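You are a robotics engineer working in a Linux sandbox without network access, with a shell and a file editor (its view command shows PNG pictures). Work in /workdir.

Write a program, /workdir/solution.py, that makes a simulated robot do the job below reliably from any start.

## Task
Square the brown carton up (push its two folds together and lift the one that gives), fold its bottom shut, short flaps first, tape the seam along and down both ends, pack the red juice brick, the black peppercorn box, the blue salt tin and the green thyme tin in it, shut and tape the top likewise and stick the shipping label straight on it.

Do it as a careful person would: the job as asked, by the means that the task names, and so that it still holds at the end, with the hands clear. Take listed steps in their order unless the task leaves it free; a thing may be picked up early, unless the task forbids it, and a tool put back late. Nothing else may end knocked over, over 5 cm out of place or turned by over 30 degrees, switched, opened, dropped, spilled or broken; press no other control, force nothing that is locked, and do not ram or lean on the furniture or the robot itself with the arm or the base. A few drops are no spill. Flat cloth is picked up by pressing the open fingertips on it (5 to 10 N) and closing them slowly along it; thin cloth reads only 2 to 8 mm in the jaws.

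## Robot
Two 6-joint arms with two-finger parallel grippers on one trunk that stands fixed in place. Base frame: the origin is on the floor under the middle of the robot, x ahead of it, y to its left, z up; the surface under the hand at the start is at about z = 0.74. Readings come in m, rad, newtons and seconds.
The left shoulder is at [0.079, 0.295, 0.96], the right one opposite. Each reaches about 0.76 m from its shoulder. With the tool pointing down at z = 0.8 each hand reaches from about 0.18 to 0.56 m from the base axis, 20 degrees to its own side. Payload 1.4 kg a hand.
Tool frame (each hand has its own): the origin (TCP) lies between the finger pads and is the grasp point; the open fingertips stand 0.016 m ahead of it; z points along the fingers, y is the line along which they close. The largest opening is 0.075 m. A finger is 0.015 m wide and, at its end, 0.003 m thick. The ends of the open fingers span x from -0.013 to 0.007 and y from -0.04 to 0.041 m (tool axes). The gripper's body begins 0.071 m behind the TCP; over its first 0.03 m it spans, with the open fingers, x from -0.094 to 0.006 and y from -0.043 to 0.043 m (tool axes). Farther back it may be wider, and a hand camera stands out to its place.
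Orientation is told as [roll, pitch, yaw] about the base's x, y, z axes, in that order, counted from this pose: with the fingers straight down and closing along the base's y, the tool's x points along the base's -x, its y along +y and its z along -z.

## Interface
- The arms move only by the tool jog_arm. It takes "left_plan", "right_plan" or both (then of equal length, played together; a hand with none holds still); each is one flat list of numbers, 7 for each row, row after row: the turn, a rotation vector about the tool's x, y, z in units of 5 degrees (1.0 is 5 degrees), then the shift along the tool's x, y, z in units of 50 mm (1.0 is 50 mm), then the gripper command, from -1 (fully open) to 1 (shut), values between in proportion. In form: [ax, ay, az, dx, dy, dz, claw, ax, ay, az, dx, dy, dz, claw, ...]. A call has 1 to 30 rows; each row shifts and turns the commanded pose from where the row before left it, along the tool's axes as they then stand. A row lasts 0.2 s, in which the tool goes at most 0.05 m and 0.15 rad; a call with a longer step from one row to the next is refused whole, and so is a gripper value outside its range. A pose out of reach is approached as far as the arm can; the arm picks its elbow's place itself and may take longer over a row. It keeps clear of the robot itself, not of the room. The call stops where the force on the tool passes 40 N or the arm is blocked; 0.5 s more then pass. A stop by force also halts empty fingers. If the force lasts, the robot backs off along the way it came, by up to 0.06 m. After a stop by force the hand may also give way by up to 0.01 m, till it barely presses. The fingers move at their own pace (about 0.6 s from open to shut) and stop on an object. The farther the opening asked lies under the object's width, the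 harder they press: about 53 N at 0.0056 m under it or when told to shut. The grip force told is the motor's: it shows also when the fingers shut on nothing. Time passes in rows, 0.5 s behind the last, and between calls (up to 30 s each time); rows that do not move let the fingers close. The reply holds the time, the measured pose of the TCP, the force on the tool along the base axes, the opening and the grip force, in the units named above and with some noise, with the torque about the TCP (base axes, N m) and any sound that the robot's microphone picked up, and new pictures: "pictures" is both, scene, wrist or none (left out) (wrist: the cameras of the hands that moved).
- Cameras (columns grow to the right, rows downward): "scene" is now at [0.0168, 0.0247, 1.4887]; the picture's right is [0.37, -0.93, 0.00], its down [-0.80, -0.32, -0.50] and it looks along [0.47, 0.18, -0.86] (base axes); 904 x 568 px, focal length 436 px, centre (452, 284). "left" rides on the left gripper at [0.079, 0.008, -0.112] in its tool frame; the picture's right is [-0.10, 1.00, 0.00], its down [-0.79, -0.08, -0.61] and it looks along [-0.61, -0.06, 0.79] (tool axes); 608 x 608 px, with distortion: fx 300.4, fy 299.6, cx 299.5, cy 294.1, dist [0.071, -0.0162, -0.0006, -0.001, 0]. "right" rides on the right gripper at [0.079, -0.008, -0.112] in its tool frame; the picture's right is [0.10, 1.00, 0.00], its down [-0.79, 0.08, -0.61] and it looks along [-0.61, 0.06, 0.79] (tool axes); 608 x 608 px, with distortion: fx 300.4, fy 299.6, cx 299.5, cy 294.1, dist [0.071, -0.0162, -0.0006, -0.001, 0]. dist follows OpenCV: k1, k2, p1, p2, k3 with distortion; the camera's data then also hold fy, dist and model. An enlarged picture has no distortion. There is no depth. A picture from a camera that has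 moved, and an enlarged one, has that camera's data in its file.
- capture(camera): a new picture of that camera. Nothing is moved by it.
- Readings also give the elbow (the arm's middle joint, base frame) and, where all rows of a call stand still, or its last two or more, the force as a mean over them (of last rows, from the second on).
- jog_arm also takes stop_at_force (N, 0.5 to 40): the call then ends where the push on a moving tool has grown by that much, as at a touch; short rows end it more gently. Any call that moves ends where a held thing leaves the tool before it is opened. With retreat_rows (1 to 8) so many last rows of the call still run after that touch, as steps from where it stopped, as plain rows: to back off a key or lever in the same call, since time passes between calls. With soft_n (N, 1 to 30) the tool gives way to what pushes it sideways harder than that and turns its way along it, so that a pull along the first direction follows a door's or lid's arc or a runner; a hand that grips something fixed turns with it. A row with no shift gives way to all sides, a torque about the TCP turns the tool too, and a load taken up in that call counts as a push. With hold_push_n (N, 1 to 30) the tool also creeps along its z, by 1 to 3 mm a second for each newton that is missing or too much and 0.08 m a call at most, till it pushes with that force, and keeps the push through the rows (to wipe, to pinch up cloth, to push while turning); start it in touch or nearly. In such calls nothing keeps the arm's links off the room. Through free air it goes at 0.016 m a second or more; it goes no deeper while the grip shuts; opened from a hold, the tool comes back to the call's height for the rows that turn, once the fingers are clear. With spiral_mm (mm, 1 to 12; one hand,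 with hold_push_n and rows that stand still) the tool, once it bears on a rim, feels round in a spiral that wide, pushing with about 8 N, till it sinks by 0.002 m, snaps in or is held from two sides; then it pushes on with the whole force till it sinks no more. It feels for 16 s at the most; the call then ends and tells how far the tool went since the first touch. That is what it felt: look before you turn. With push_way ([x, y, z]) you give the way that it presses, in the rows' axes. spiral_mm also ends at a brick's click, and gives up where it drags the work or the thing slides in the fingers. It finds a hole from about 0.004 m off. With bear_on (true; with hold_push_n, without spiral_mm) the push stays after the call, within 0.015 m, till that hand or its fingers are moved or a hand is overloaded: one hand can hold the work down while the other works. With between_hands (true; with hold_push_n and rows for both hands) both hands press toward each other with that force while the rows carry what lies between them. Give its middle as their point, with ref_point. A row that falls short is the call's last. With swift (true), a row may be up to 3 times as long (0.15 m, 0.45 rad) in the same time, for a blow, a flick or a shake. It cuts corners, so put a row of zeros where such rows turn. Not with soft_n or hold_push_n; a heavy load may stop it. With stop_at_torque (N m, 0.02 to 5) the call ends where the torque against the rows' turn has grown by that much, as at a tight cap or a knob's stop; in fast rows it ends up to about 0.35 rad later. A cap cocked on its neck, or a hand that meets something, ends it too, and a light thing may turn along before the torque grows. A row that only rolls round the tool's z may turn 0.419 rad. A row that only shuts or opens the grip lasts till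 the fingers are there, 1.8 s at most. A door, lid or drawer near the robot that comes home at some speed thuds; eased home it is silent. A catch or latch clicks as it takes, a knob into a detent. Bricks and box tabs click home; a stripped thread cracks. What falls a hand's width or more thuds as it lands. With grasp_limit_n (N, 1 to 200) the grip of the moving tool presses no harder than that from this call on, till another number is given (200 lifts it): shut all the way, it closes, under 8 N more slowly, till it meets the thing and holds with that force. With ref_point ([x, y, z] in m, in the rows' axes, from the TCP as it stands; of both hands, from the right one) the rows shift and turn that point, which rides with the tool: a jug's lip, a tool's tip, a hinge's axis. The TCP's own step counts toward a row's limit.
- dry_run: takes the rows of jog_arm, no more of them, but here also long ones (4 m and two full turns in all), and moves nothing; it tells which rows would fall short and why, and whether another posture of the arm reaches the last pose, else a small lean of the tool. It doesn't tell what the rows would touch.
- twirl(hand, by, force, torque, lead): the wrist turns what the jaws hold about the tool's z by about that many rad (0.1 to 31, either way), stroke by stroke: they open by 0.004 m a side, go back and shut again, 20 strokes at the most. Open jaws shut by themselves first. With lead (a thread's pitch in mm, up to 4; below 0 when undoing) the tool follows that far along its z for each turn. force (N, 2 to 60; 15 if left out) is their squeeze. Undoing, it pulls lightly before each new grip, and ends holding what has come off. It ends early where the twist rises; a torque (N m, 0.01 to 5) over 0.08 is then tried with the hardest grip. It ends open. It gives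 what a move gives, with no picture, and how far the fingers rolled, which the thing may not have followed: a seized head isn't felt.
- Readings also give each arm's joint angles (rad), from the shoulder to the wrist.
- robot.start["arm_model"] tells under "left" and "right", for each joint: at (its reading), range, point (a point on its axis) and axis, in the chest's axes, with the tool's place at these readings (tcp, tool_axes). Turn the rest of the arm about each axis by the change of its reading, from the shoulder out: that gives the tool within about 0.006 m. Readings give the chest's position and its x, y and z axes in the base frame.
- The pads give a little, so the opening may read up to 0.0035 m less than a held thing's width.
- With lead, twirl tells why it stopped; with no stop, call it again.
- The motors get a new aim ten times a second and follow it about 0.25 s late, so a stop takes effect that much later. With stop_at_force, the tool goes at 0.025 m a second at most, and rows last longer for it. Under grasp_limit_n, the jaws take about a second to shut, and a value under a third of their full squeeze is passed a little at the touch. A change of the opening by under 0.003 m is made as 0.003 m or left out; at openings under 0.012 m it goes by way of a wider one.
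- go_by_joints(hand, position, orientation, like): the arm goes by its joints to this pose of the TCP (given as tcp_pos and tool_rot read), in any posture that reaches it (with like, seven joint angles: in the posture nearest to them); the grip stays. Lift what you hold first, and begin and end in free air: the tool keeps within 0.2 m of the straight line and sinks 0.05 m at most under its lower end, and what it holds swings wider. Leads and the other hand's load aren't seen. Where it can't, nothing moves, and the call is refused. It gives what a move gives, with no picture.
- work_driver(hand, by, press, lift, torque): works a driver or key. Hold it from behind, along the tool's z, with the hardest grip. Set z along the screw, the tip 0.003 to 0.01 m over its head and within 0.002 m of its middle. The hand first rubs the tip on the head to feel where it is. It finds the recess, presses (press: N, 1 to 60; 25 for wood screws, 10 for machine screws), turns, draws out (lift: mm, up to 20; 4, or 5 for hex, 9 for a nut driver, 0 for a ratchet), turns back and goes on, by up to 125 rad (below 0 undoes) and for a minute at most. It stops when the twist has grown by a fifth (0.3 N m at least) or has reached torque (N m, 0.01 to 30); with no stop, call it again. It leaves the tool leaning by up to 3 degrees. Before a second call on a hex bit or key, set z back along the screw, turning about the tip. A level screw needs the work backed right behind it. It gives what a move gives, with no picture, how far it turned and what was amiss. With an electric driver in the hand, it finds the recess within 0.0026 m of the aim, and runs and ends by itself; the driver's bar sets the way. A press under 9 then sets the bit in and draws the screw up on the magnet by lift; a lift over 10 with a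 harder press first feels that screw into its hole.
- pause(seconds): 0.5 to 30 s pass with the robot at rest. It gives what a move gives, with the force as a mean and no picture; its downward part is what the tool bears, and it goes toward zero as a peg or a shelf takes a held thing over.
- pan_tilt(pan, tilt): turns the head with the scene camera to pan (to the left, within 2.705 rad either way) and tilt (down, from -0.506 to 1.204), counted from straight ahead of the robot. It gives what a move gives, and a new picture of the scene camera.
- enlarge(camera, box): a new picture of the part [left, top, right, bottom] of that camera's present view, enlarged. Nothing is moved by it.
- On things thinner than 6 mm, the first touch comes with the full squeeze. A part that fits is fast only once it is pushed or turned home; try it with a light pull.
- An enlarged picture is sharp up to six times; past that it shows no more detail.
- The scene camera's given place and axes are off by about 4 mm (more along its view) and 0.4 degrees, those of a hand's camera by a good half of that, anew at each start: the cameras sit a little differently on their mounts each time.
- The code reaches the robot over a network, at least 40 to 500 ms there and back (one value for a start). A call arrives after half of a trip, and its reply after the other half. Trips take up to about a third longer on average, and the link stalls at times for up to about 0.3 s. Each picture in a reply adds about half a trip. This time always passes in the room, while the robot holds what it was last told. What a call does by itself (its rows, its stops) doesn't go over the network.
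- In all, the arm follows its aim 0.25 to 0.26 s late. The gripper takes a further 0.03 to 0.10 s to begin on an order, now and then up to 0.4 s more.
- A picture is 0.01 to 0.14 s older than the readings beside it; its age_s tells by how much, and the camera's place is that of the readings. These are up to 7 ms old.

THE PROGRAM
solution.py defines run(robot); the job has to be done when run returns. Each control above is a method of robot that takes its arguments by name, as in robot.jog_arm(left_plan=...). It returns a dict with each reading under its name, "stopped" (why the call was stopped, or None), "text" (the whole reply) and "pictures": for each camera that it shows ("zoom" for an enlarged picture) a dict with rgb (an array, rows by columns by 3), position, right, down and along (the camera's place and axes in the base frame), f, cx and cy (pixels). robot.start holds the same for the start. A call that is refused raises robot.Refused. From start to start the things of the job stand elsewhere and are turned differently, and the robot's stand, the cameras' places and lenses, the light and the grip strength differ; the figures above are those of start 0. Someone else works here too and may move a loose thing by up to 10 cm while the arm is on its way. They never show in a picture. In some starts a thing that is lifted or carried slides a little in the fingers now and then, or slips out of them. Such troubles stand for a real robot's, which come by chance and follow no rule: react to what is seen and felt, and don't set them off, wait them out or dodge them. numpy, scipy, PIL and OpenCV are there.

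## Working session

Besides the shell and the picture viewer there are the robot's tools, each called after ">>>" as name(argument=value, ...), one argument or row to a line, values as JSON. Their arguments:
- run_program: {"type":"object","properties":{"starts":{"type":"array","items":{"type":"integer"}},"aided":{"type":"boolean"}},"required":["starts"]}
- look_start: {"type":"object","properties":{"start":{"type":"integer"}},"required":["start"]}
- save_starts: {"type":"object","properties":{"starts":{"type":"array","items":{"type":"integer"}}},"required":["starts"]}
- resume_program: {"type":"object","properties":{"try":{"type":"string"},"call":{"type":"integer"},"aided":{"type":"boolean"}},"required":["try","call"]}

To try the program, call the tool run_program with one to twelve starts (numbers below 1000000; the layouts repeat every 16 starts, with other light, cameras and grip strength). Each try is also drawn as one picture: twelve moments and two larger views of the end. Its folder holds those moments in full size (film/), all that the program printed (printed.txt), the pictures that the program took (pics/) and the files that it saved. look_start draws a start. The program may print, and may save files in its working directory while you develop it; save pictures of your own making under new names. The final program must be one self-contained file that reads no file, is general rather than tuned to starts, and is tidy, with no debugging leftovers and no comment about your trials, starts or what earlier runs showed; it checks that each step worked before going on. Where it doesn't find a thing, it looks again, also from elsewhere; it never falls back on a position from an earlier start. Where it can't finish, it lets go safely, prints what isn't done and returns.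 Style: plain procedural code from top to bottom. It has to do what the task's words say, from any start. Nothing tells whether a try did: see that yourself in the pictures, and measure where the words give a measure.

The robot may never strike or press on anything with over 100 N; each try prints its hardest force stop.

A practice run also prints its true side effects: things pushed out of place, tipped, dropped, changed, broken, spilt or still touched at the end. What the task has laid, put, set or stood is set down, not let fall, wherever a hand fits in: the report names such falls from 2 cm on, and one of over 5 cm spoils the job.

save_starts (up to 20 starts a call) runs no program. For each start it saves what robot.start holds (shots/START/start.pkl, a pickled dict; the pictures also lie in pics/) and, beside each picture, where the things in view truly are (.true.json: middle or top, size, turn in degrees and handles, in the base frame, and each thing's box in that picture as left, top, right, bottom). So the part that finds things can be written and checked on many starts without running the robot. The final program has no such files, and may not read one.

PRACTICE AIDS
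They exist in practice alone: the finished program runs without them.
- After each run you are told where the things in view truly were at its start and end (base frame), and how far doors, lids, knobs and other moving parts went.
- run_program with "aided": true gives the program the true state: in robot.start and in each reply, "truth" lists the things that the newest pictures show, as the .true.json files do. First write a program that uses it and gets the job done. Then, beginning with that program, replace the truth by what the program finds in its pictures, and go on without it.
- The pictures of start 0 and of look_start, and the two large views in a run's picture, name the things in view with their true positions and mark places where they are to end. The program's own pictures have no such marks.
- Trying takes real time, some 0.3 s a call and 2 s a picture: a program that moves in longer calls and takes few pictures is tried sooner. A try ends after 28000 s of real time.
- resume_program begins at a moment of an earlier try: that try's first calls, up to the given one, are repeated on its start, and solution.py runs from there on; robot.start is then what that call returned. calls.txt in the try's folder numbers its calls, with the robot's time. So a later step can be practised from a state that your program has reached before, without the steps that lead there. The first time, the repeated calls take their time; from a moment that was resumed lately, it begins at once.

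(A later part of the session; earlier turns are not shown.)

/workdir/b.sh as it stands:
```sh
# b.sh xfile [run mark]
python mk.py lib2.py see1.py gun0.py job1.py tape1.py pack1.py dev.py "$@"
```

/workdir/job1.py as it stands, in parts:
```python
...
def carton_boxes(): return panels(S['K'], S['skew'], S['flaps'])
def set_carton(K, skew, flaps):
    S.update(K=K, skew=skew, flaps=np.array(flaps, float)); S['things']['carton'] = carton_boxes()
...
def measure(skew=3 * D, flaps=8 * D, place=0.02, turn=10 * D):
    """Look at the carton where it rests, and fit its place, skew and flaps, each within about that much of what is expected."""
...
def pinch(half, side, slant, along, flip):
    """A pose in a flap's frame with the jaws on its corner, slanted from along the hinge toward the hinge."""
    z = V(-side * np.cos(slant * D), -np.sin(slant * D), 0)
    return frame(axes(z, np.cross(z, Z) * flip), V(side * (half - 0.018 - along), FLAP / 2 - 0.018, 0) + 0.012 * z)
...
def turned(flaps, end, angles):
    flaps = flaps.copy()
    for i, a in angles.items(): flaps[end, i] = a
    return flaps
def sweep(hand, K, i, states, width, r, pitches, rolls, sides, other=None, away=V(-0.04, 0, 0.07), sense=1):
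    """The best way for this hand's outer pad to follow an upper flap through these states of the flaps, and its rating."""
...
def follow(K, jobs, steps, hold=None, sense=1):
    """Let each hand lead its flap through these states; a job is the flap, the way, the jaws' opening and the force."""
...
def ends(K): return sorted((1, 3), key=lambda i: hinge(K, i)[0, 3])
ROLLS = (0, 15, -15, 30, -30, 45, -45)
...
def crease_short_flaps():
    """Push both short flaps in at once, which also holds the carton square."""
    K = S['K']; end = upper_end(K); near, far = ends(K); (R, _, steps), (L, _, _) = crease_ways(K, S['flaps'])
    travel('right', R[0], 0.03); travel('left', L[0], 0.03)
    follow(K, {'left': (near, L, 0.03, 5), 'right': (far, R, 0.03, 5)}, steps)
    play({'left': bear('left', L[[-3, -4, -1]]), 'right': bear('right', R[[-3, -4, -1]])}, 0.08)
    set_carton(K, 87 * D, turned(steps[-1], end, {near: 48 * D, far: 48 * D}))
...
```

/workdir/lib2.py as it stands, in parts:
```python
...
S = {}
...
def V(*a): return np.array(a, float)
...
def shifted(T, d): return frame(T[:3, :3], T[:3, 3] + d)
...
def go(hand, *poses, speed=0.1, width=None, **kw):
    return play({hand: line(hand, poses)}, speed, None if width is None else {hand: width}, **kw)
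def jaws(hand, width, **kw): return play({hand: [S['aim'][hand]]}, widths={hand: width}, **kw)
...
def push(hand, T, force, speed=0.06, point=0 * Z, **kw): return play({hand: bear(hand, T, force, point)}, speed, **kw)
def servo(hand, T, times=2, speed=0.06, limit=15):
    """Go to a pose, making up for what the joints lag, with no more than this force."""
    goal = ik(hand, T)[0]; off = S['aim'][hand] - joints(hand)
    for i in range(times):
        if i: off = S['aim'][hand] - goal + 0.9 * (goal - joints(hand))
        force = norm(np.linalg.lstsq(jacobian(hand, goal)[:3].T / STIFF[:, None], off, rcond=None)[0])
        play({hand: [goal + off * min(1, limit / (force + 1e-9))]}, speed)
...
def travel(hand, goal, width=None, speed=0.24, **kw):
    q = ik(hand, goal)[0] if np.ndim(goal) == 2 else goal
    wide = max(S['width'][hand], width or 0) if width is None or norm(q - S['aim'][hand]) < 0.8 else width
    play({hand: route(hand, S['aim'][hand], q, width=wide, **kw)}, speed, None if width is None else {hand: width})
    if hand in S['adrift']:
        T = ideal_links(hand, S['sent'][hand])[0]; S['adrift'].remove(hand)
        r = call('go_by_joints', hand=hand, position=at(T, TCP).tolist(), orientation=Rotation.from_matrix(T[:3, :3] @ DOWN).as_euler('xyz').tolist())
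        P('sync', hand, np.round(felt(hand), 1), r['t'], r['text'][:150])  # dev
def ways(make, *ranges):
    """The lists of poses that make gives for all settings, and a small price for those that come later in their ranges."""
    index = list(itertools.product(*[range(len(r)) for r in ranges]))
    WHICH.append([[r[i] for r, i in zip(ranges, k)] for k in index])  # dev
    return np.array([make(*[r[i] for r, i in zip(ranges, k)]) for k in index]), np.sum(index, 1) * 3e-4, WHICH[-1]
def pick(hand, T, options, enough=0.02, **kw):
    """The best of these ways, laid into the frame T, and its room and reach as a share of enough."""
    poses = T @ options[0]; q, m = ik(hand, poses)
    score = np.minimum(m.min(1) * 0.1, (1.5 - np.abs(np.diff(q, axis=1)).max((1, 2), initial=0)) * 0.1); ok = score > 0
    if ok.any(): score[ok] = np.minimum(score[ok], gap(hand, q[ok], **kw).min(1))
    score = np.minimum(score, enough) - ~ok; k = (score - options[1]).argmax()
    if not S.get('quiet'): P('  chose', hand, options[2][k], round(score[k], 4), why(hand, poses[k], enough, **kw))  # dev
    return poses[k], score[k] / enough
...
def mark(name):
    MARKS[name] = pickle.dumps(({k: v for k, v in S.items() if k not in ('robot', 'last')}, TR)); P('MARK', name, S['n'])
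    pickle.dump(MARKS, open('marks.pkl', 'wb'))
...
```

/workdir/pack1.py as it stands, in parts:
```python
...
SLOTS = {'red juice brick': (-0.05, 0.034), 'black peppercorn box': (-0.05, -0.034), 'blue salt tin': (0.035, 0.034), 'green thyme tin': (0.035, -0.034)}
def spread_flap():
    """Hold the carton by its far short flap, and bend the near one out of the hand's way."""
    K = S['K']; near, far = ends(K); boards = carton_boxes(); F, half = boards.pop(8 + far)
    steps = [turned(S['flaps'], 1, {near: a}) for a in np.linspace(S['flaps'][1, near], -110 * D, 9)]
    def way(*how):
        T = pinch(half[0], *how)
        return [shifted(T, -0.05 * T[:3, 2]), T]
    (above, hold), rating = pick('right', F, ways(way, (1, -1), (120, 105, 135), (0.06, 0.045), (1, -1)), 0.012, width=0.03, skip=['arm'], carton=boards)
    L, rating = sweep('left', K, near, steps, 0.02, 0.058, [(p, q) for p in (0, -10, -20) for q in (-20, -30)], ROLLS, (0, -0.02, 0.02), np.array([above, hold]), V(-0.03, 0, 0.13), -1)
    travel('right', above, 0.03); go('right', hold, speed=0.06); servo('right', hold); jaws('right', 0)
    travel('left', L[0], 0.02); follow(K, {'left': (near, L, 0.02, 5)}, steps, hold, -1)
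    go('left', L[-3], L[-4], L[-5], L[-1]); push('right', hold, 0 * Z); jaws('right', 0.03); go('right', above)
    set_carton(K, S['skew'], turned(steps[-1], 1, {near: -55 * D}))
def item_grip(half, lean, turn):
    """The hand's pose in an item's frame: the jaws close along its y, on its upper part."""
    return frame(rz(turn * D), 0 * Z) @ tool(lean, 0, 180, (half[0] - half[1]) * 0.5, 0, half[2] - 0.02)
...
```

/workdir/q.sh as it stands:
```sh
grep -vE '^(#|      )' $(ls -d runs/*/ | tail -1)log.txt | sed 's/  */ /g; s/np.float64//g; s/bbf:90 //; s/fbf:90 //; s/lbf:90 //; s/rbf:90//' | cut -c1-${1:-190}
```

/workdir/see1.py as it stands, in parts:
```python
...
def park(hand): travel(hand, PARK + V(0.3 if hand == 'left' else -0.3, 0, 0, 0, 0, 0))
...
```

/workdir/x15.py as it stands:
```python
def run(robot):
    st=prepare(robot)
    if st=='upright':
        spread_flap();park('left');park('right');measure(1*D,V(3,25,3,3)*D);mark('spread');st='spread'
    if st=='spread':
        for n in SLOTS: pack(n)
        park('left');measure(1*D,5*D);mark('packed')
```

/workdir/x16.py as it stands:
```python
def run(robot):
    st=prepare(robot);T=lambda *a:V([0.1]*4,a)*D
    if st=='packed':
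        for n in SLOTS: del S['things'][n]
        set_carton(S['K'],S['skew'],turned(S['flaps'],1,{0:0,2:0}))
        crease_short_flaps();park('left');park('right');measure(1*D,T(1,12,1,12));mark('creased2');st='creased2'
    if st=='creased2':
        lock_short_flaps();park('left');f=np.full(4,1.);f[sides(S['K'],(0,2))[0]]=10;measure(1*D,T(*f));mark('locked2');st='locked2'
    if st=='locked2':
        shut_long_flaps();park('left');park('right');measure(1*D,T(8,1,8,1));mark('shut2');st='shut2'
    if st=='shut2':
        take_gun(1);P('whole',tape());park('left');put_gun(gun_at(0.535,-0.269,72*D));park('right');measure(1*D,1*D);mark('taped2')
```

>>> resume_program(
  try="074_start6",
  call=440,
  aided=true,
)

```text
start 6: the program crashed; ended at 753 s after 21 calls; force stops 0; side effects: kit carton right top is still touched; kit carton left top is still touched; kit carton back top is still touched; picture: runs/075_start6/film.png
truly, at the start (base frame, m): brown carton middle [0.505, 0.1, 0.742], turned -90.0 degrees; red juice brick middle [0.398, 0.269, 0.758], turned 2.0 degrees; brown carton inside top [0.458, 0.1, 0.818], turned -90.0 degrees; black peppercorn box middle [0.41, 0.37, 0.755], turned 0.0 degrees; blue salt tin middle [0.594, 0.443, 0.76], turned -133.0 degrees; green thyme tin middle [0.488, 0.39, 0.759], turned -179.0 degrees; shipping label middle [0.65, 0.3, 0.815], turned -90.0 degrees; brown carton back bottom flap middle [0.414, -0.05, 0.751], turned to 0.0 degrees (shut 90.0, open 0.0); brown carton front bottom flap middle [0.414, 0.1, 0.742], turned to 0.0 degrees (shut 90.0, open 0.0); brown carton left bottom flap middle [0.418, 0.13, 0.748], turned to 0.0 degrees (shut 90.0, open 0.0); brown carton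 right bottom flap middle [0.418, -0.08, 0.744], turned to -0.0 degrees (shut 90.0, open 0.0); brown carton back wall middle [0.505, -0.05, 0.751], turned to 178.0 degrees (shut 90.0, open 0.0); brown carton left wall middle [0.505, 0.13, 0.748], turned to 2.0 degrees (shut 90.0, open 0.0); brown carton back top flap middle [0.596, -0.05, 0.751], turned to 0.0 degrees (shut 90.0, open 0.0); brown carton left top flap middle [0.592, 0.13, 0.748], turned to 0.0 degrees (shut 90.0, open 0.0); brown carton front top flap middle [0.596, 0.1, 0.742], turned to 0.0 degrees (shut 90.0, open 0.0)
truly, at the end (base frame, m): brown carton middle [0.412, 0.089, 0.795], turned -18.0 degrees; red juice brick middle [0.36, 0.056, 0.765], turned -28.0 degrees; brown carton inside top [0.389, 0.016, 0.748], turned -18.0 degrees; black peppercorn box middle [0.334, -0.006, 0.762], turned -20.0 degrees; blue salt tin middle [0.441, 0.03, 0.767], turned -159.0 degrees; green thyme tin middle [0.421, -0.045, 0.766], turned -99.0 degrees; shipping label middle [0.65, 0.3, 0.815], turned -90.0 degrees; brown carton back top flap middle [0.372, -0.059, 0.886], turned to 0.9 degrees (shut 90.0, open 0.0); brown carton left top flap middle [0.316, 0.04, 0.872], turned to 43.9 degrees (shut 90.0, open 0.0); brown carton right top flap middle [0.462, -0.009, 0.864], turned to 59.0 degrees (shut 90.0, open 0.0); brown carton front top flap middle [0.412, 0.089, 0.886], turned to 0.6 degrees (shut 90.0, open 0.0); brown carton back wall middle [0.372, -0.059, 0.795], turned to 92.6 degrees (shut 90.0, open 0.0); brown carton right wall middle [0.494, -0.017, 0.795], turned to 87.4 degrees (shut 90.0, open 0.0); brown carton left wall middle [0.29, 0.047, 0.795], turned to 87.4 degrees (shut 90.0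, open 0.0); brown carton back bottom flap middle [0.384, -0.023, 0.742], turned to 90.0 degrees (shut 90.0, open 0.0); brown carton right bottom flap middle [0.457, -0.007, 0.745], turned to 89.7 degrees (shut 90.0, open 0.0)
truly, parts that move: brown carton back bottom flap turns from 90 (shut) to 0 (open) degrees: 0 at the start, 0 to 90.2 on the way, 90 at the end; brown carton front bottom flap turns from 90 (shut) to 0 (open) degrees: 0 at the start, 0 to 90.2 on the way, 90.1 at the end; brown carton left bottom flap turns from 90 (shut) to 0 (open) degrees: 0 at the start, 0 to 89.9 on the way, 89.8 at the end; brown carton right bottom flap turns from 90 (shut) to 0 (open) degrees: -0 at the start, -0 to 89.9 on the way, 89.7 at the end; brown carton back wall turns from 90 (shut) to 0 (open) degrees: 178 at the start, 92.6 to 178 on the way, 92.6 at the end; brown carton left wall turns from 90 (shut) to 0 (open) degrees: 2 at the start, 2 to 87.4 on the way, 87.4 at the end; brown carton back top flap turns from 90 (shut) to 0 (open) degrees: 0 at the start, 0 to 1 on the way, 0.9 at the end; brown carton left top flap turns from 90 (shut) to 0 (open) degrees: 0 at the start, -107 to 43.9 on the way, 43.9 at the end
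Traceback (most recent call last):
  File "solution.py", line 887, in run
    lock_short_flaps();park('left');f=np.full(4,1.);f[sides(S['K'],(0,2))[0]]=10;measure(1*D,T(*f));mark('locked2');st='locked2'
    ~~~~~~~~~~~~~~~~^^
  File "solution.py", line 687, in lock_short_flaps
    follow(K, {'left': (near, L, 0.03, 5), 'right': (far, R, 0.075, 3)}, short)
    ~~~~~~^^^^^^^^^^^^^^^^^^^^^^^^^^^^^^^^^^^^^^^^^^^^^^^^^^^^^^^^^^^^^^^^^^^^^
  File "solution.py", line 659, in follow
    if max(norm(felt(hand)) for hand in jobs) > 16: raise Failed('a flap is stuck')
                                                    ^^^^^^^^^^^^^^^^^^^^^^^^^^^^^^^
<run_path>.Failed: a flap is stuck
```

```bash
cd /workdir && sh q.sh 150 | sed 's/lw:8. //; s/rw:8.//' | grep -v roller | uniq | head -90
```

```text
 chose right [(0, 0), -30, (0.004145769961313304), 90] 0.008 {}
 chose left [(40, 40), -15, (0.004145769961313304), 90] 0.008 {}
 T fold ([0.447, 0.074, 0.795], -20.0, 90) ltf:-44  rtf:10 
 T fold ([0.433, 0.08, 0.795], -21.0, 90) ltf:3  rtf:13 
 T fold ([0.424, 0.083, 0.795], -22.0, 90) ltf:3  rtf:36 
 T fold ([0.424, 0.083, 0.795], -22.0, 90) ltf:2  rtf:60 
 T fold ([0.424, 0.083, 0.795], -22.0, 90)  rtf:78 
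 T fold ([0.424, 0.083, 0.795], -22.0, 90) ltf:3  rtf:89 
 == measured 0.83 front wall [0.424 0.083 0.796] K [0.399 0.01 0.796] long axis 158.7 skew 87.7 [[90, 89, 89, 90], [1, 48, 0, 51]]
 T ([0.424, 0.083, 0.795], -22.0, 90) 
MARK creased2 453
 chose right [(0, 0), (-20.0), (0.025), 90] 0.008 {}
 chose left [(45, 45), 0, (0.022), 90] 0.008 {}
 chose left [(55, 55), 15, 0, -90] 0.0059 {'arm': ((0.006), 5)}
 T fold ([0.424, 0.083, 0.795], -22.0, 90) ltf:23  rtf:52 
 T fold ([0.424, 0.083, 0.795], -22.0, 90) ltf:33  rtf:59 
 T fold ([0.412, 0.089, 0.795], -18.0, 90) ltf:44  rtf:59 
```

```bash
cd /workdir && python - <<'EOF'
s=open('pack1.py').read()
i=s.index('def spread_flap');j=s.index("def item_grip")
s=s[:i]+'''def bend_near_flap(sense):
    """Hold the carton by its far short flap, and bend the near one out of the hand's way (-1), or upright again (1)."""
    K = S['K']; near, far = ends(K); boards = carton_boxes(); F, half = boards.pop(8 + far)
    steps = [turned(S['flaps'], 1, {near: a}) for a in np.linspace(S['flaps'][1, near], (55 if sense > 0 else -110) * D, 9)]
    def way(*how):
        T = pinch(half[0], *how)
        return [shifted(T, -0.05 * T[:3, 2]), T]
    (above, hold), rating = pick('right', F, ways(way, (1, -1), (120, 105, 135), (0.06, 0.045), (1, -1)), 0.012, width=0.03, skip=['arm'], carton=boards)
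    pitches = [(p, q) for p in (55, 45) for q in (40, 50)] if sense > 0 else [(p, q) for p in (0, -10, -20) for q in (-20, -30)]
    L, rating = sweep('left', K, near, steps, 0.02, 0.058, pitches, ROLLS, (0, -0.02, 0.02), np.array([above, hold]), V(-0.04, 0, 0.13), sense)
    travel('right', above, 0.03); go('right', hold, speed=0.06); servo('right', hold); jaws('right', 0)
    travel('left', L[0], 0.02); follow(K, {'left': (near, L, 0.02, 5)}, steps, hold, sense)
    go('left', L[-3], L[-4], L[-5], L[-1]); push('right', hold, 0 * Z); jaws('right', 0.03); go('right', above)
    set_carton(K, S['skew'], turned(steps[-1], 1, {near: min(sense, 0) * 55 * D}))
'''+s[j:]
open('pack1.py','w').write(s)
s=open('x16.py').read()
s=s.replace("        crease_short_flaps();","        bend_near_flap(1);park('left');park('right');measure(1*D,T(1,12,1,3));mark('unspread');st='unspread'\n    if st=='unspread':\n        crease_short_flaps();")
open('x16.py','w').write(s)
EOF
sed -i 's/spread_flap()/bend_near_flap(-1)/' x15.py; sh b.sh x16.py 074 packed
```

```text
runs/074_start6 call 440
```

>>> resume_program(
  try="074_start6",
  call=440,
  aided=true,
)

```text
start 6: the program crashed; ended at 887 s after 101 calls; force stops 0; side effects: kit carton left top is still touched; kc gun is still touched; kit carton front top is still touched; picture: runs/076_start6/film.png
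truly, at the start (base frame, m): brown carton middle [0.505, 0.1, 0.742], turned -90.0 degrees; red juice brick middle [0.398, 0.269, 0.758], turned 2.0 degrees; brown carton inside top [0.458, 0.1, 0.818], turned -90.0 degrees; black peppercorn box middle [0.41, 0.37, 0.755], turned 0.0 degrees; blue salt tin middle [0.594, 0.443, 0.76], turned -133.0 degrees; green thyme tin middle [0.488, 0.39, 0.759], turned -179.0 degrees; shipping label middle [0.65, 0.3, 0.815], turned -90.0 degrees; brown carton back bottom flap middle [0.414, -0.05, 0.751], turned to 0.0 degrees (shut 90.0, open 0.0); brown carton front bottom flap middle [0.414, 0.1, 0.742], turned to 0.0 degrees (shut 90.0, open 0.0); brown carton left bottom flap middle [0.418, 0.13, 0.748], turned to 0.0 degrees (shut 90.0, open 0.0); brown carton right bottom flap middle [0.418, -0.08, 0.744], turned to -0.0 degrees (shut 90.0, open 0.0); brown carton back wall middle [0.505, -0.05, 0.751], turned to 178.0 degrees (shut 90.0, open 0.0); brown carton left wall middle [0.505, 0.13, 0.748], turned to 2.0 degrees (shut 90.0, open 0.0); brown carton back top flap middle [0.596, -0.05, 0.751], turned to 0.0 degrees (shut 90.0, open 0.0); brown carton left top flap middle [0.592, 0.13, 0.748], turned to 0.0 degrees (shut 90.0, open 0.0); brown carton front top flap middle [0.596, 0.1, 0.742], turned to 0.0 degrees (shut 90.0, open 0.0)
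truly, at the end (base frame, m): brown carton middle [0.39, -0.039, 0.807], turned -30.0 degrees; red juice brick middle [0.335, -0.059, 0.766], turned -40.0 degrees; blue salt tin middle [0.393, -0.096, 0.778], turned -170.0 degrees; green thyme tin middle [0.342, -0.156, 0.765], turned -106.0 degrees; shipping label middle [0.65, 0.3, 0.815], turned -90.0 degrees; red tape gun middle [0.449, -0.024, 0.939], turned 152.0 degrees; brown carton left top flap middle [0.288, -0.071, 0.842], turned to 85.2 degrees (shut 90.0, open 0.0); brown carton front top flap middle [0.376, -0.036, 0.897], turned to -5.1 degrees (shut 90.0, open 0.0); brown carton left wall middle [0.264, -0.054, 0.784], turned to 87.5 degrees (shut 90.0, open 0.0); brown carton front bottom flap middle [0.381, -0.072, 0.751], turned to 90.0 degrees (shut 90.0, open 0.0); brown carton right top flap middle [0.406, -0.145, 0.88], turned to 58.0 degrees (shut 90.0, open 0.0); brown carton back top flap middle [0.304, -0.175, 0.884], turned to -0.6 degrees (shut 90.0, open 0.0); brown carton back bottom flap middle [0.349, -0.142, 0.745], turned to 90.0 degrees (shut 90.0, open 0.0); brown carton back wall middle [0.321, -0.175, 0.794], turned to 92.5 degrees (shut 90.0, open 0.0); brown carton right wall middle [0.447, -0.16, 0.817], turned to 87.5 degrees (shut 90.0, open 0.0); brown carton right bottom flap middle [0.422, -0.142, 0.762], turned to 89.7 degrees (shut 90.0, open 0.0)
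truly, parts that move: brown carton back bottom flap turns from 90 (shut) to 0 (open) degrees: 0 at the start, 0 to 90.1 on the way, 90 at the end; brown carton front bottom flap turns from 90 (shut) to 0 (open) degrees: 0 at the start, 0 to 90.1 on the way, 90 at the end; brown carton left bottom flap turns from 90 (shut) to 0 (open) degrees: 0 at the start, 0 to 89.8 on the way, 89.7 at the end; brown carton right bottom flap turns from 90 (shut) to 0 (open) degrees: -0 at the start, -0 to 89.8 on the way, 89.7 at the end; brown carton back wall turns from 90 (shut) to 0 (open) degrees: 178 at the start, 92.5 to 178 on the way, 92.5 at the end; brown carton left wall turns from 90 (shut) to 0 (open) degrees: 2 at the start, 2 to 87.5 on the way, 87.5 at the end; brown carton back top flap turns from 90 (shut) to 0 (open) degrees: 0 at the start, -1.9 to 1 on the way, -0.6 at the end; brown carton left top flap turns from 90 (shut) to 0 (open) degrees: 0 at the start, -54.4 to 97.4 on the way, 85.2 at the end
Traceback (most recent call last):
  File "solution.py", line 894, in run
    take_gun(1);P('whole',tape());park('left');put_gun(gun_at(0.535,-0.269,72*D));park('right');measure(1*D,1*D);mark('taped2')
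                          ~~~~^^
  File "solution.py", line 798, in tape
    press_roller(H, p, 3, 6 * X, hold); roll(H, X, 0.008 * Z, -0.014, upright, hold); far = roller(H)[0]; near = far + 2 * END + 0.022
                                        ~~~~^^^^^^^^^^^^^^^^^^^^^^^^^^^^^^^^^^^^^^^^
  File "solution.py", line 764, in roll
    p = roller(H) * V(1, 0, 1) + way * min(left, norm(step)); press_roller(H, p, tilt(p), force, hold)
                                                              ~~~~~~~~~~~~^^^^^^^^^^^^^^^^^^^^^^^^^^^^
  File "solution.py", line 752, in press_roller
    r = play(aims, 0.05)
  File "solution.py", line 191, in play
    raise Failed(r['stopped'] or 'out of reach')
<run_path>.Failed: out of reach
```

```bash
cd /workdir && sh q.sh 150 | sed 's/lw:8. //; s/rw:8.//' | grep -v roller | uniq | head -90
```

```text
 chose right [1, 120, 0.06, 1] 0.012 {}
 chose left [(55, 40), 0, -0.02, 90] 0.008 {}
 T fold ([0.464, 0.068, 0.795], -20.0, 90) ltf:-54  
 T fold ([0.464, 0.068, 0.795], -20.0, 90) ltf:-34  
 T fold ([0.464, 0.068, 0.795], -20.0, 90) ltf:-20  
 T fold ([0.464, 0.068, 0.795], -20.0, 90) ltf:-11  
 T fold ([0.464, 0.068, 0.795], -20.0, 90)  
 T fold ([0.464, 0.068, 0.795], -20.0, 90) ltf:10  
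 T fold ([0.464, 0.068, 0.795], -20.0, 90) ltf:22  
 T fold ([0.464, 0.068, 0.795], -20.0, 90) ltf:32  
 T fold ([0.464, 0.068, 0.795], -20.0, 90) ltf:46  
 == measured 0.87 front wall [0.465 0.068 0.796] K [ 0.442 -0.005 0.796] long axis 160.3 skew 87.7 [[90, 89, 89, 90], [1, 0, 1, 1]]
 T ([0.464, 0.068, 0.795], -20.0, 90) 
MARK unspread 463
 chose right [(-15, 0), -30, (0.0035843398683072358), 90] 0.008 {}
 chose left [(40, 40), -15, (0.0035843398683072358), 90] 0.008 {}
 T fold ([0.464, 0.068, 0.795], -20.0, 90) ltf:6  rtf:12 
 T fold ([0.462, 0.07, 0.795], -20.0, 90) ltf:19  rtf:29 
 T fold ([0.455, 0.069, 0.795], -24.0, 90) ltf:43  rtf:54 
 T fold ([0.455, 0.069, 0.795], -24.0, 90) ltf:57  rtf:62 
 T fold ([0.455, 0.069, 0.795], -24.0, 90) ltf:73  rtf:73 
 T fold ([0.455, 0.069, 0.795], -24.0, 90) ltf:81  rtf:87 
 == measured 0.86 front wall [0.456 0.069 0.796] K [ 0.428 -0.003 0.796] long axis 156.4 skew 87.7 [[90, 89, 89, 90], [1, 48, 0, 49]]
 T ([0.455, 0.069, 0.795], -24.0, 90) 
MARK creased2 476
 chose right [(0, 0), (-20.0), (0.025), 90] 0.008 {}
 chose left [(45, 45), 0, (0.022), 90] 0.008 {}
 chose left [(55, 55), 15, 0, -90] 0.0058 {'arm': ((0.006), 5)}
 T fold ([0.455, 0.069, 0.795], -24.0, 90) ltf:44  rtf:52 
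 T fold ([0.455, 0.069, 0.795], -24.0, 90) ltf:62 rtf:60 
 T fold ([0.455, 0.069, 0.795], -24.0, 90) ltf:81 rtf:68 
 T fold ([0.455, 0.069, 0.795], -24.0, 90) ltf:89 rtf:76 
 T fold ([0.455, 0.069, 0.795], -24.0, 90) ltf:89  rtf:89 
 T fold ([0.455, 0.069, 0.795], -24.0, 90) ltf:92  rtf:93 
 T held ([0.455, 0.069, 0.795], -24.0, 90) ltf:94  rtf:96 
 T fold ([0.455, 0.069, 0.795], -24.0, 90) ftf:2 ltf:96  rtf:98 
 T fold ([0.455, 0.069, 0.795], -24.0, 90) ftf:8 ltf:96  rtf:98 
 T fold ([0.455, 0.068, 0.795], -24.0, 90) ftf:15 ltf:96  rtf:98 
 T fold ([0.44, 0.057, 0.795], -19.0, 90) ftf:14 ltf:97  rtf:98 
 T fold ([0.44, 0.056, 0.795], -19.0, 90) ftf:15 ltf:97  rtf:98 
 T fold ([0.44, 0.048, 0.795], -20.0, 90) ftf:15 ltf:97  rtf:98 
 T fold ([0.441, 0.044, 0.795], -21.0, 90) ftf:14 ltf:97  rtf:98 
 T over ([0.442, 0.033, 0.795], -25.0, 90) ftf:13 ltf:88  rtf:68 
 == measured 0.48 front wall [0.447 0.045 0.796] K [ 0.417 -0.025 0.796] long axis 154.3 skew 87.4 [[90, 89, 89, 90], [22, 86, 0, 86]]
 T ([0.438, 0.027, 0.795], -26.0, 90) rtf:58
MARK locked2 504
 chose left [(25, 10), 12, 0, -90] 0.008 {}
 chose right [(55, 55), 0, -0.03, 90] 0.0078 {'arm': ((0.008), 5)}
 T fold ([0.439, 0.013, 0.795], -32.0, 90) ftf:6 ltf:87  rtf:58 
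 T fold ([0.425, -0.007, 0.795], -29.0, 90) ftf:7 ltf:87  rtf:58 
 T fold ([0.411, -0.016, 0.795], -23.0, 90) ftf:5 ltf:87  rtf:58 
 T fold ([0.411, -0.016, 0.795], -23.0, 90) ftf:6 ltf:87  rtf:58 
 T fold ([0.406, -0.024, 0.795], -23.0, 90) ftf:7 ltf:87  rtf:58 
 T fold ([0.403, -0.028, 0.795], -23.0, 90) ftf:6 ltf:87  rtf:58 
 T fold ([0.403, -0.028, 0.795], -23.0, 90) ftf:6 ltf:87  rtf:65 
 T fold ([0.403, -0.028, 0.795], -23.0, 90) ftf:6 ltf:87  rtf:78 
 T fold ([0.403, -0.028, 0.795], -23.0, 90) ftf:6 ltf:87  rtf:89 
 T fold ([0.403, -0.028, 0.795], -23.0, 90) ftf:4 ltf:87  rtf:93 
 == measured 0.06 front wall [0.425 0.06 0.796] K [ 0.401 -0.013 0.796] long axis 159.5 skew 87.5 [[90, 89, 89, 90], [45, 86, 55, 86]]
 T ([0.403, -0.028, 0.795], -23.0, 90) ftf:3 ltf:87 rtf:58
MARK shut2 523
 T 45 ([0.403, -0.028, 0.795], -23.0, 90) ftf:3 ltf:87 rtf:58 
 T 58 ([0.403, -0.028, 0.795], -23.0, 90) ftf:3 ltf:87 rtf:58 
 T 72 ([0.403, -0.028, 0.795], -23.0, 90) ftf:3 ltf:87 rtf:58 
 T 90 ([0.394, -0.028, 0.806], -24.0, 93) ltf:86 rtf:58 
 T ([0.39, -0.039, 0.807], -30.0, 95) ftf:-5 ltf:85  rtf:58 
!! None
 ft [-4.4, 2.8, 15.7] [7.1, 3.0, -3.5]
```

```bash
cd /workdir && ls runs/076*/pics | tr '\n' ' '; ls runs/076*/film; grep -n -A40 'T held' runs/076*/log.txt | grep -v '^--' | cut -c1-170 | head -34
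```

```text
504_zoom.json 504_zoom.png 526_scene.json 526_scene.png 527_zoom.json 527_zoom.png 539_scene.json 539_scene.png 540_zoom.json 540_zoom.png 553_right.json 553_right.png 568_scene.json 568_scene.png 569_zoom.json 569_zoom.png 587_scene.json 587_scene.png 588_zoom.json 588_zoom.png 00_711s.png
01_748s.png
02_748s.png
03_773s.png
04_773s.png
05_814s.png
06_814s.png
07_821s.png
08_821s.png
09_852s.png
10_852s.png
11_887s.png
100:   T held ([0.455, 0.069, 0.795], -24.0, 90) bbf:90 fbf:90 ltf:94 lw:87 rbf:90 rtf:96 rw:87
101-       l [ 0.089 -0.024  0.123] [2.2 0.4 2.3] r [-0.004  0.031  0.044] [ 0.1  0.1 -5.5]
102-#490 t=801.0 l p=[0.4627 0.0894 0.9386] F=[-0.6 -1.  -0.8] o=0.0348
103-#491 t=802.4 l p=[0.4514 0.0612 0.9128] F=[ 0.2 -0.6  0.6] o=0.0348 | r p=[ 0.4197 -0.0323  0.8381] F=[-0.2  0.7 -4.7] o=0.0751
104-   T fold ([0.455, 0.069, 0.795], -24.0, 90) bbf:90 fbf:90 ftf:2 ltf:96 lw:87 rbf:90 rtf:98 rw:87
105-       l [ 0.004 -0.068  0.117] [-0.4  0.5  0.6] r [-0.004  0.03   0.042] [ 0.4 -0.6 -4.7]
106-#492 t=803.5 l p=[0.4484 0.0551 0.9121] F=[-0.8 -3.9 -0.9] o=0.0352 | r p=[ 0.4197 -0.0317  0.8378] F=[ 0.5  2.3 -4.5] o=0.0751
107-   T fold ([0.455, 0.069, 0.795], -24.0, 90) bbf:90 fbf:90 ftf:8 ltf:96 lw:87 rbf:90 rtf:98 rw:87
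108-       l [ 0.005 -0.061  0.116] [-0.9  3.9 -0.9] r [-0.004  0.03   0.042] [ 0.5 -2.3 -4.5]
109-#493 t=804.6 l p=[0.4468 0.0481 0.9094] F=[-1.9 -6.8 -2.8] o=0.0352 | r p=[ 0.4204 -0.0299  0.8384] F=[ 1.2  3.5 -4.6] o=0.0751
110-   T fold ([0.455, 0.068, 0.795], -24.0, 90) bbf:90 fbf:90 ftf:15 ltf:96 lw:87 rbf:90 rtf:98 rw:87
111-       l [ 0.003 -0.054  0.114] [-1.   7.  -2.8] r [-0.004  0.028  0.043] [ 0.3 -3.7 -4.6]
112-#494 t=805.5 l p=[0.4407 0.0361 0.9007] F=[-1.6 -5.2 -2.4] o=0.0352 | r p=[ 0.4196 -0.0312  0.8377] F=[ 0.9  3.2 -4.5] o=0.0751
113-   T fold ([0.44, 0.057, 0.795], -19.0, 90) bbf:90 fbf:90 ftf:14 ltf:97 lw:87 rbf:90 rtf:98 rw:87
114-       l [ 0.004 -0.041  0.105] [-0.6  5.5 -2.4] r [-0.004  0.029  0.042] [ 0.5 -3.3 -4.5]
115-#495 t=806.7 l p=[0.4403 0.0351 0.8995] F=[-0.6 -8.9 -5.7] o=0.0359 | r p=[ 0.4197 -0.0315  0.8377] F=[ 0.5  2.5 -4.4] o=0.0751
116-   T fold ([0.44, 0.056, 0.795], -19.0, 90) bbf:90 fbf:90 ftf:15 ltf:97 lw:87 rbf:90 rtf:98 rw:87
117-       l [ 0.004 -0.04   0.104] [-3.   8.4 -5.7] r [-0.004  0.03   0.042] [ 0.5 -2.5 -4.4]
118-#496 t=807.8 l p=[0.4408 0.0268 0.8989] F=[-1.5 -8.  -7.4] o=0.0359 | r p=[ 0.4187 -0.0344  0.8372] F=[ 0.2  2.3 -4.6] o=0.0751
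119-   T fold ([0.44, 0.048, 0.795], -20.0, 90) bbf:90 fbf:90 ftf:15 ltf:97 lw:87 rbf:90 rtf:98 rw:87
120-       l [ 0.    -0.032  0.103] [-1.9  7.9 -7.4] r [-0.004  0.033  0.041] [ 0.7 -2.2 -4.6]
121-#497 t=809.0 l p=[0.4421 0.0236 0.8984] F=[-0.9 -9.4 -9.9] o=0.0366 | r p=[ 0.4178 -0.0371  0.8365] F=[-0.   1.8 -4.8] o=0.0747
122-   T fold ([0.441, 0.044, 0.795], -21.0, 90) bbf:90 fbf:90 ftf:14 ltf:97 lw:87 rbf:90 rtf:98 rw:88
123-       l [-0.002 -0.03   0.103] [-2.9  9.  -9.9] r [-0.004  0.036  0.041] [ 0.8 -1.6 -4.8]
124-#498 t=811.1 r p=[ 0.4214 -0.0298  0.9336] F=[-0.6 -0.4  3.6] o=0.0751
125-#499 t=814.5 r p=[ 0.3188 -0.3752  1.142 ] F=[-0.1  0.2 -0.3] o=0.0751
126-#500 t=816.0 l p=[0.4438 0.0146 0.8968] F=[ -0.3  -7.9 -14.6] o=0.0366
127-   T over ([0.442, 0.033, 0.795], -25.0, 90) fbf:90 ftf:13 lbf:90 ltf:88 lw:88 rbf:90 rtf:68 rw:87
128-       l [-0.007 -0.022  0.101] [ -2.9   7.3 -14.6] r [-0.049  0.385  0.346] [ 0.2 -0.2 -0.2]
129-#501 t=818.3 l p=[0.4431 0.0436 0.9499] F=[0.3 1.8 0.2] o=0.0348
130-#502 t=821.2 l p=[0.3164 0.3839 1.1544] F=[ 0.   0.7 -0.8] o=0.0348
131-  == measured 0.48 front wall [0.447 0.045 0.796] K [ 0.417 -0.025  0.796] long axis 154.3 skew 87.4 [[90, 89, 89, 90], [22, 86, 0, 86]]
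132-   T  ([0.438, 0.027, 0.795], -26.0, 90) rtf:58
133-MARK locked2 504
```

```bash
cd /workdir && python - <<'EOF'
import cv2,numpy as np
a=cv2.imread('runs/076_start6/pics/553_right.png');b=cv2.imread('runs/076_start6/pics/569_zoom.png');c=cv2.imread('runs/076_start6/pics/540_zoom.png')
b=b[:,150:758];c=c[:,150:758];a=cv2.resize(a,(568,568));cv2.imwrite('v/a.png',np.hstack([c,a,b]))
EOF
```

```text
(no output)
```

View /workdir/v/a.png

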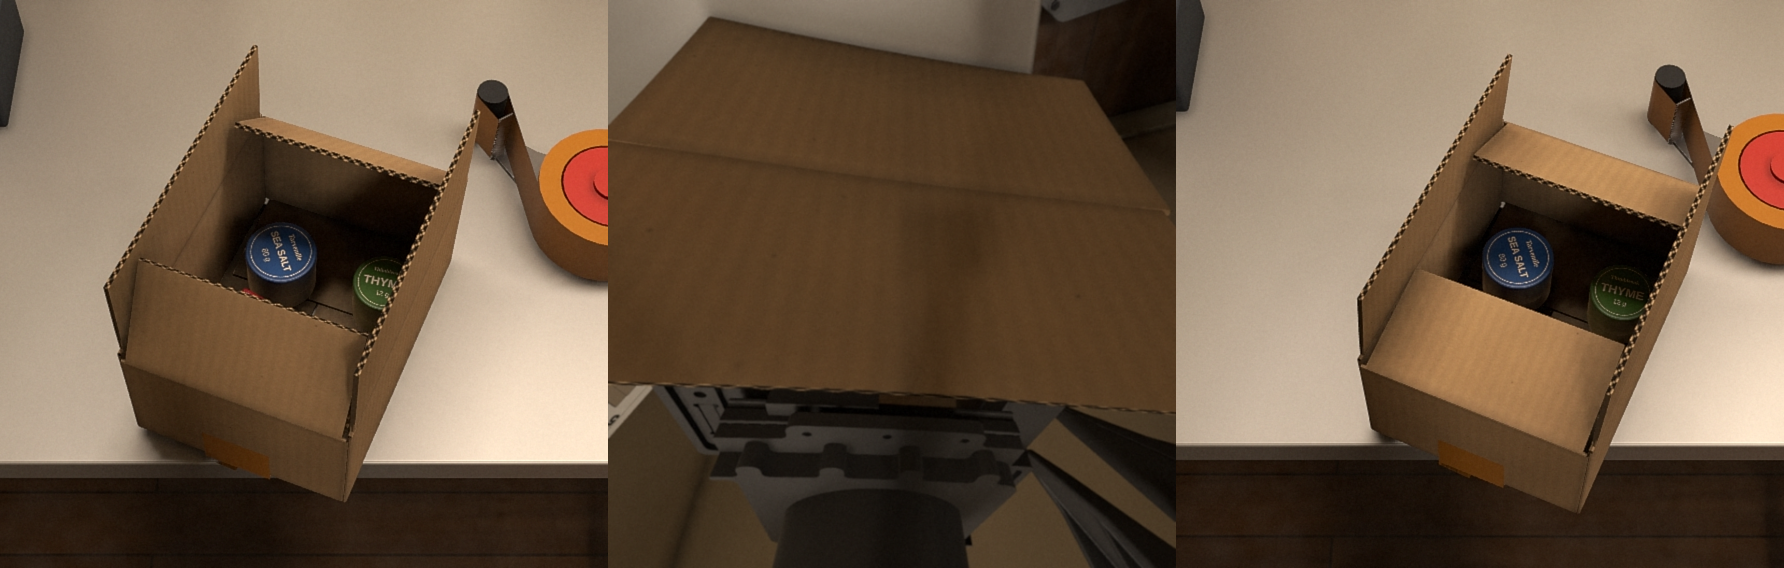

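```bash
cd /workdir && grep -A1 -E 'T (fold|held|over)' runs/056*/log.txt | grep -v '^--' | paste - - | sed 's/  */ /g; s/0\././g' | cut -c1-190 | tail -26
```

```text
 T fold ([.393, -.071, .869], -15.0, 90) bbf:-42 lbf:57 lw:87 rbf:53 rw:87	 l [ .062 .013 -.088] [-1.4 -.7 1. ] r [-.018 -.024 -.09 ] [ .2 .2 -.6]
 T fold ([.392, -.073, .869], -17.0, 90) bbf:-42 lbf:65 lw:86 rbf:64 rw:86	 l [ .055 .013 -.079] [-3.4 -1.3 3.9] r [-.011 -.026 -.081] [ 1.2 .2 -.7]
 T fold ([.393, -.075, .869], -17.0, 90) bbf:-42 lbf:81 lw:87 rbf:71 rw:87	 l [ .051 .012 -.068] [-4.1 -1.7 6.8] r [-.008 -.026 -.075] [ 1. .2 -.3]
 T fold ([.393, -.075, .869], -17.0, 90) bbf:-42 lbf:103 lw:87 rbf:78 rw:87	 l [ .051 .013 -.053] [-1.1 -.8 5.1] r [-.005 -.025 -.067] [1. .4 .4]
 T fold ([.393, -.075, .869], -17.0, 90) bbf:-42 lbf:103 lw:87 rbf:86 rw:87	 l [ .051 .013 -.053] [-1.1 -.9 5.1] r [-.004 -.025 -.057] [.6 1. 2.5]
 T fold ([.393, -.075, .869], -17.0, 90) bbf:-42 lbf:103 lw:87 rbf:95 rw:87	 l [ .051 .013 -.053] [-1.3 -.9 5.2] r [-.004 -.025 -.047] [.4 1.1 3. ]
 T held ([.393, -.074, .869], -17.0, 90) bbf:-42 lbf:97 lw:88 rbf:98 rw:88	 l [ .086 .011 -.123] [ 2.8 1.5 -2.7] r [-.003 -.026 -.043] [.5 .5 5.4]
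 T fold ([.393, -.074, .869], -17.0, 90) bbf:-42 lbf:97 lw:88 rbf:98 rw:88	 l [-.004 .105 -.104] [-.5 -.4 -.8] r [-.003 -.025 -.042] [.5 1.1 5.3]
 T fold ([.393, -.073, .869], -17.0, 90) bbf:-25 lbf:98 lw:88 rbf:99 rw:88	 l [-.002 .089 -.115] [-.4 -2.1 -1.1] r [-.003 -.024 -.042] [.6 2.9 5.1]
 T fold ([.393, -.073, .869], -16.0, 90) lbf:97 lw:87 rbf:98 rw:87	 l [-.001 .067 -.121] [-.8 -3.4 -.4] r [-.003 -.017 -.043] [.4 3.9 4.7]
 T fold ([.393, -.073, .869], -16.0, 90) bbf:22 lbf:97 lw:87 rbf:98 rw:87	 l [-.001 .048 -.118] [-.2 -2.6 .9] r [-.003 -.016 -.043] [.4 3.6 4.6]
 T fold ([.393, -.073, .869], -16.0, 90) bbf:38 lbf:97 lw:87 rbf:98 rw:87	 l [-. .035 -.11 ] [-.7 -3.7 2.7] r [-.003 -.016 -.043] [.4 2.9 4.6]
 T fold ([.393, -.075, .869], -16.0, 90) bbf:48 lbf:97 lw:87 rbf:98 rw:87	 l [-. .027 -.103] [-1.6 -5.3 5.8] r [-.003 -.018 -.043] [.5 2. 4.7]
 T fold ([.392, -.077, .869], -16.0, 90) bbf:60 ftf:3 lbf:97 lw:87 rbf:99 rw:87	 l [-.001 .02 -.094] [-2.4 -5.7 8.1] r [-.003 -.021 -.042] [.4 .8 4.8]
 T over ([.393, -.076, .869], -16.0, 90) bbf:90 lbf:90 lw:87 rbf:90 rw:87	 l [-.002 .014 -.069] [-.9 -1.4 8.6] r [-. -.393 -.272] [-.4 -.1 -.1]
 T fold ([.392, -.083, .869], -17.0, 90) bbf:45 lbf:84 lw:87 rbf:89 rw:87	 l [-.002 .035 -.103] [-1.4 -1.6 3.3] r [-.006 -.384 -.272] [-.3 . -.2]
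 T fold ([.392, -.083, .869], -17.0, 90) bbf:61 lbf:86 lw:87 rbf:89 rw:87	 l [-.001 .023 -.086] [-.4 -1.2 3.4] r [-.006 -.384 -.272] [-.2 . -.2]
 T fold ([.392, -.083, .869], -17.0, 90) bbf:76 lbf:88 lw:87 rbf:89 rw:87	 l [-.001 .017 -.071] [ . -.5 5. ] r [-.006 -.384 -.272] [-.2 . -.2]
 T fold ([.392, -.082, .869], -17.0, 90) bbf:90 lbf:90 lw:87 rbf:90 rw:87	 l [-.001 .016 -.057] [-.4 .3 7.4] r [-.006 -.384 -.272] [-.2 . -.2]
 T fold ([.392, -.082, .869], -17.0, 90) bbf:90 lbf:90 lw:87 rbf:90 rw:87	 l [-.001 .015 -.057] [-.3 -.8 7.4] r [-.027 -.071 -.126] [1. 2. 1.]
 T fold ([.392, -.081, .869], -17.0, 90) bbf:90 fbf:9 lbf:90 lw:87 rbf:90 rw:87	 l [-. .015 -.058] [-.5 -2.6 7.6] r [-.026 -.061 -.121] [.8 5. 1.8]
 T fold ([.393, -.079, .869], -17.0, 90) bbf:90 btf:3 fbf:17 lbf:90 lw:87 rbf:90 rw:87	 l [ . .016 -.057] [-.5 -4.3 7.5] r [-.026 -.053 -.112] [.3 8.5 3.3]
 T fold ([.393, -.079, .869], -17.0, 90) bbf:90 btf:4 fbf:33 lbf:90 lw:87 rbf:90 rw:87	 l [ . .017 -.057] [-.5 -4.4 7.6] r [-.027 -.04 -.106] [.6 8.2 4.8]
 T fold ([.393, -.078, .869], -17.0, 90) bbf:90 btf:4 fbf:48 lbf:90 lw:87 rbf:90 rw:87	 l [-. .018 -.057] [-.5 -3.4 7.6] r [-.027 -.031 -.097] [.3 7.7 6.1]
 T fold ([.393, -.078, .869], -17.0, 90) bbf:90 btf:4 fbf:67 lbf:90 lw:87 rbf:90 rw:87	 l [-. .019 -.057] [-.3 -2.1 7.6] r [-.028 -.023 -.085] [.5 5. 6.5]
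 T fold ([.393, -.078, .869], -17.0, 90) bbf:90 btf:4 fbf:84 lbf:90 lw:87 rbf:90 rw:87	 l [-.001 .021 -.057] [-.3 -.7 7.6] r [-.028 -.02 -.072] [.4 3.6 6.9]
```

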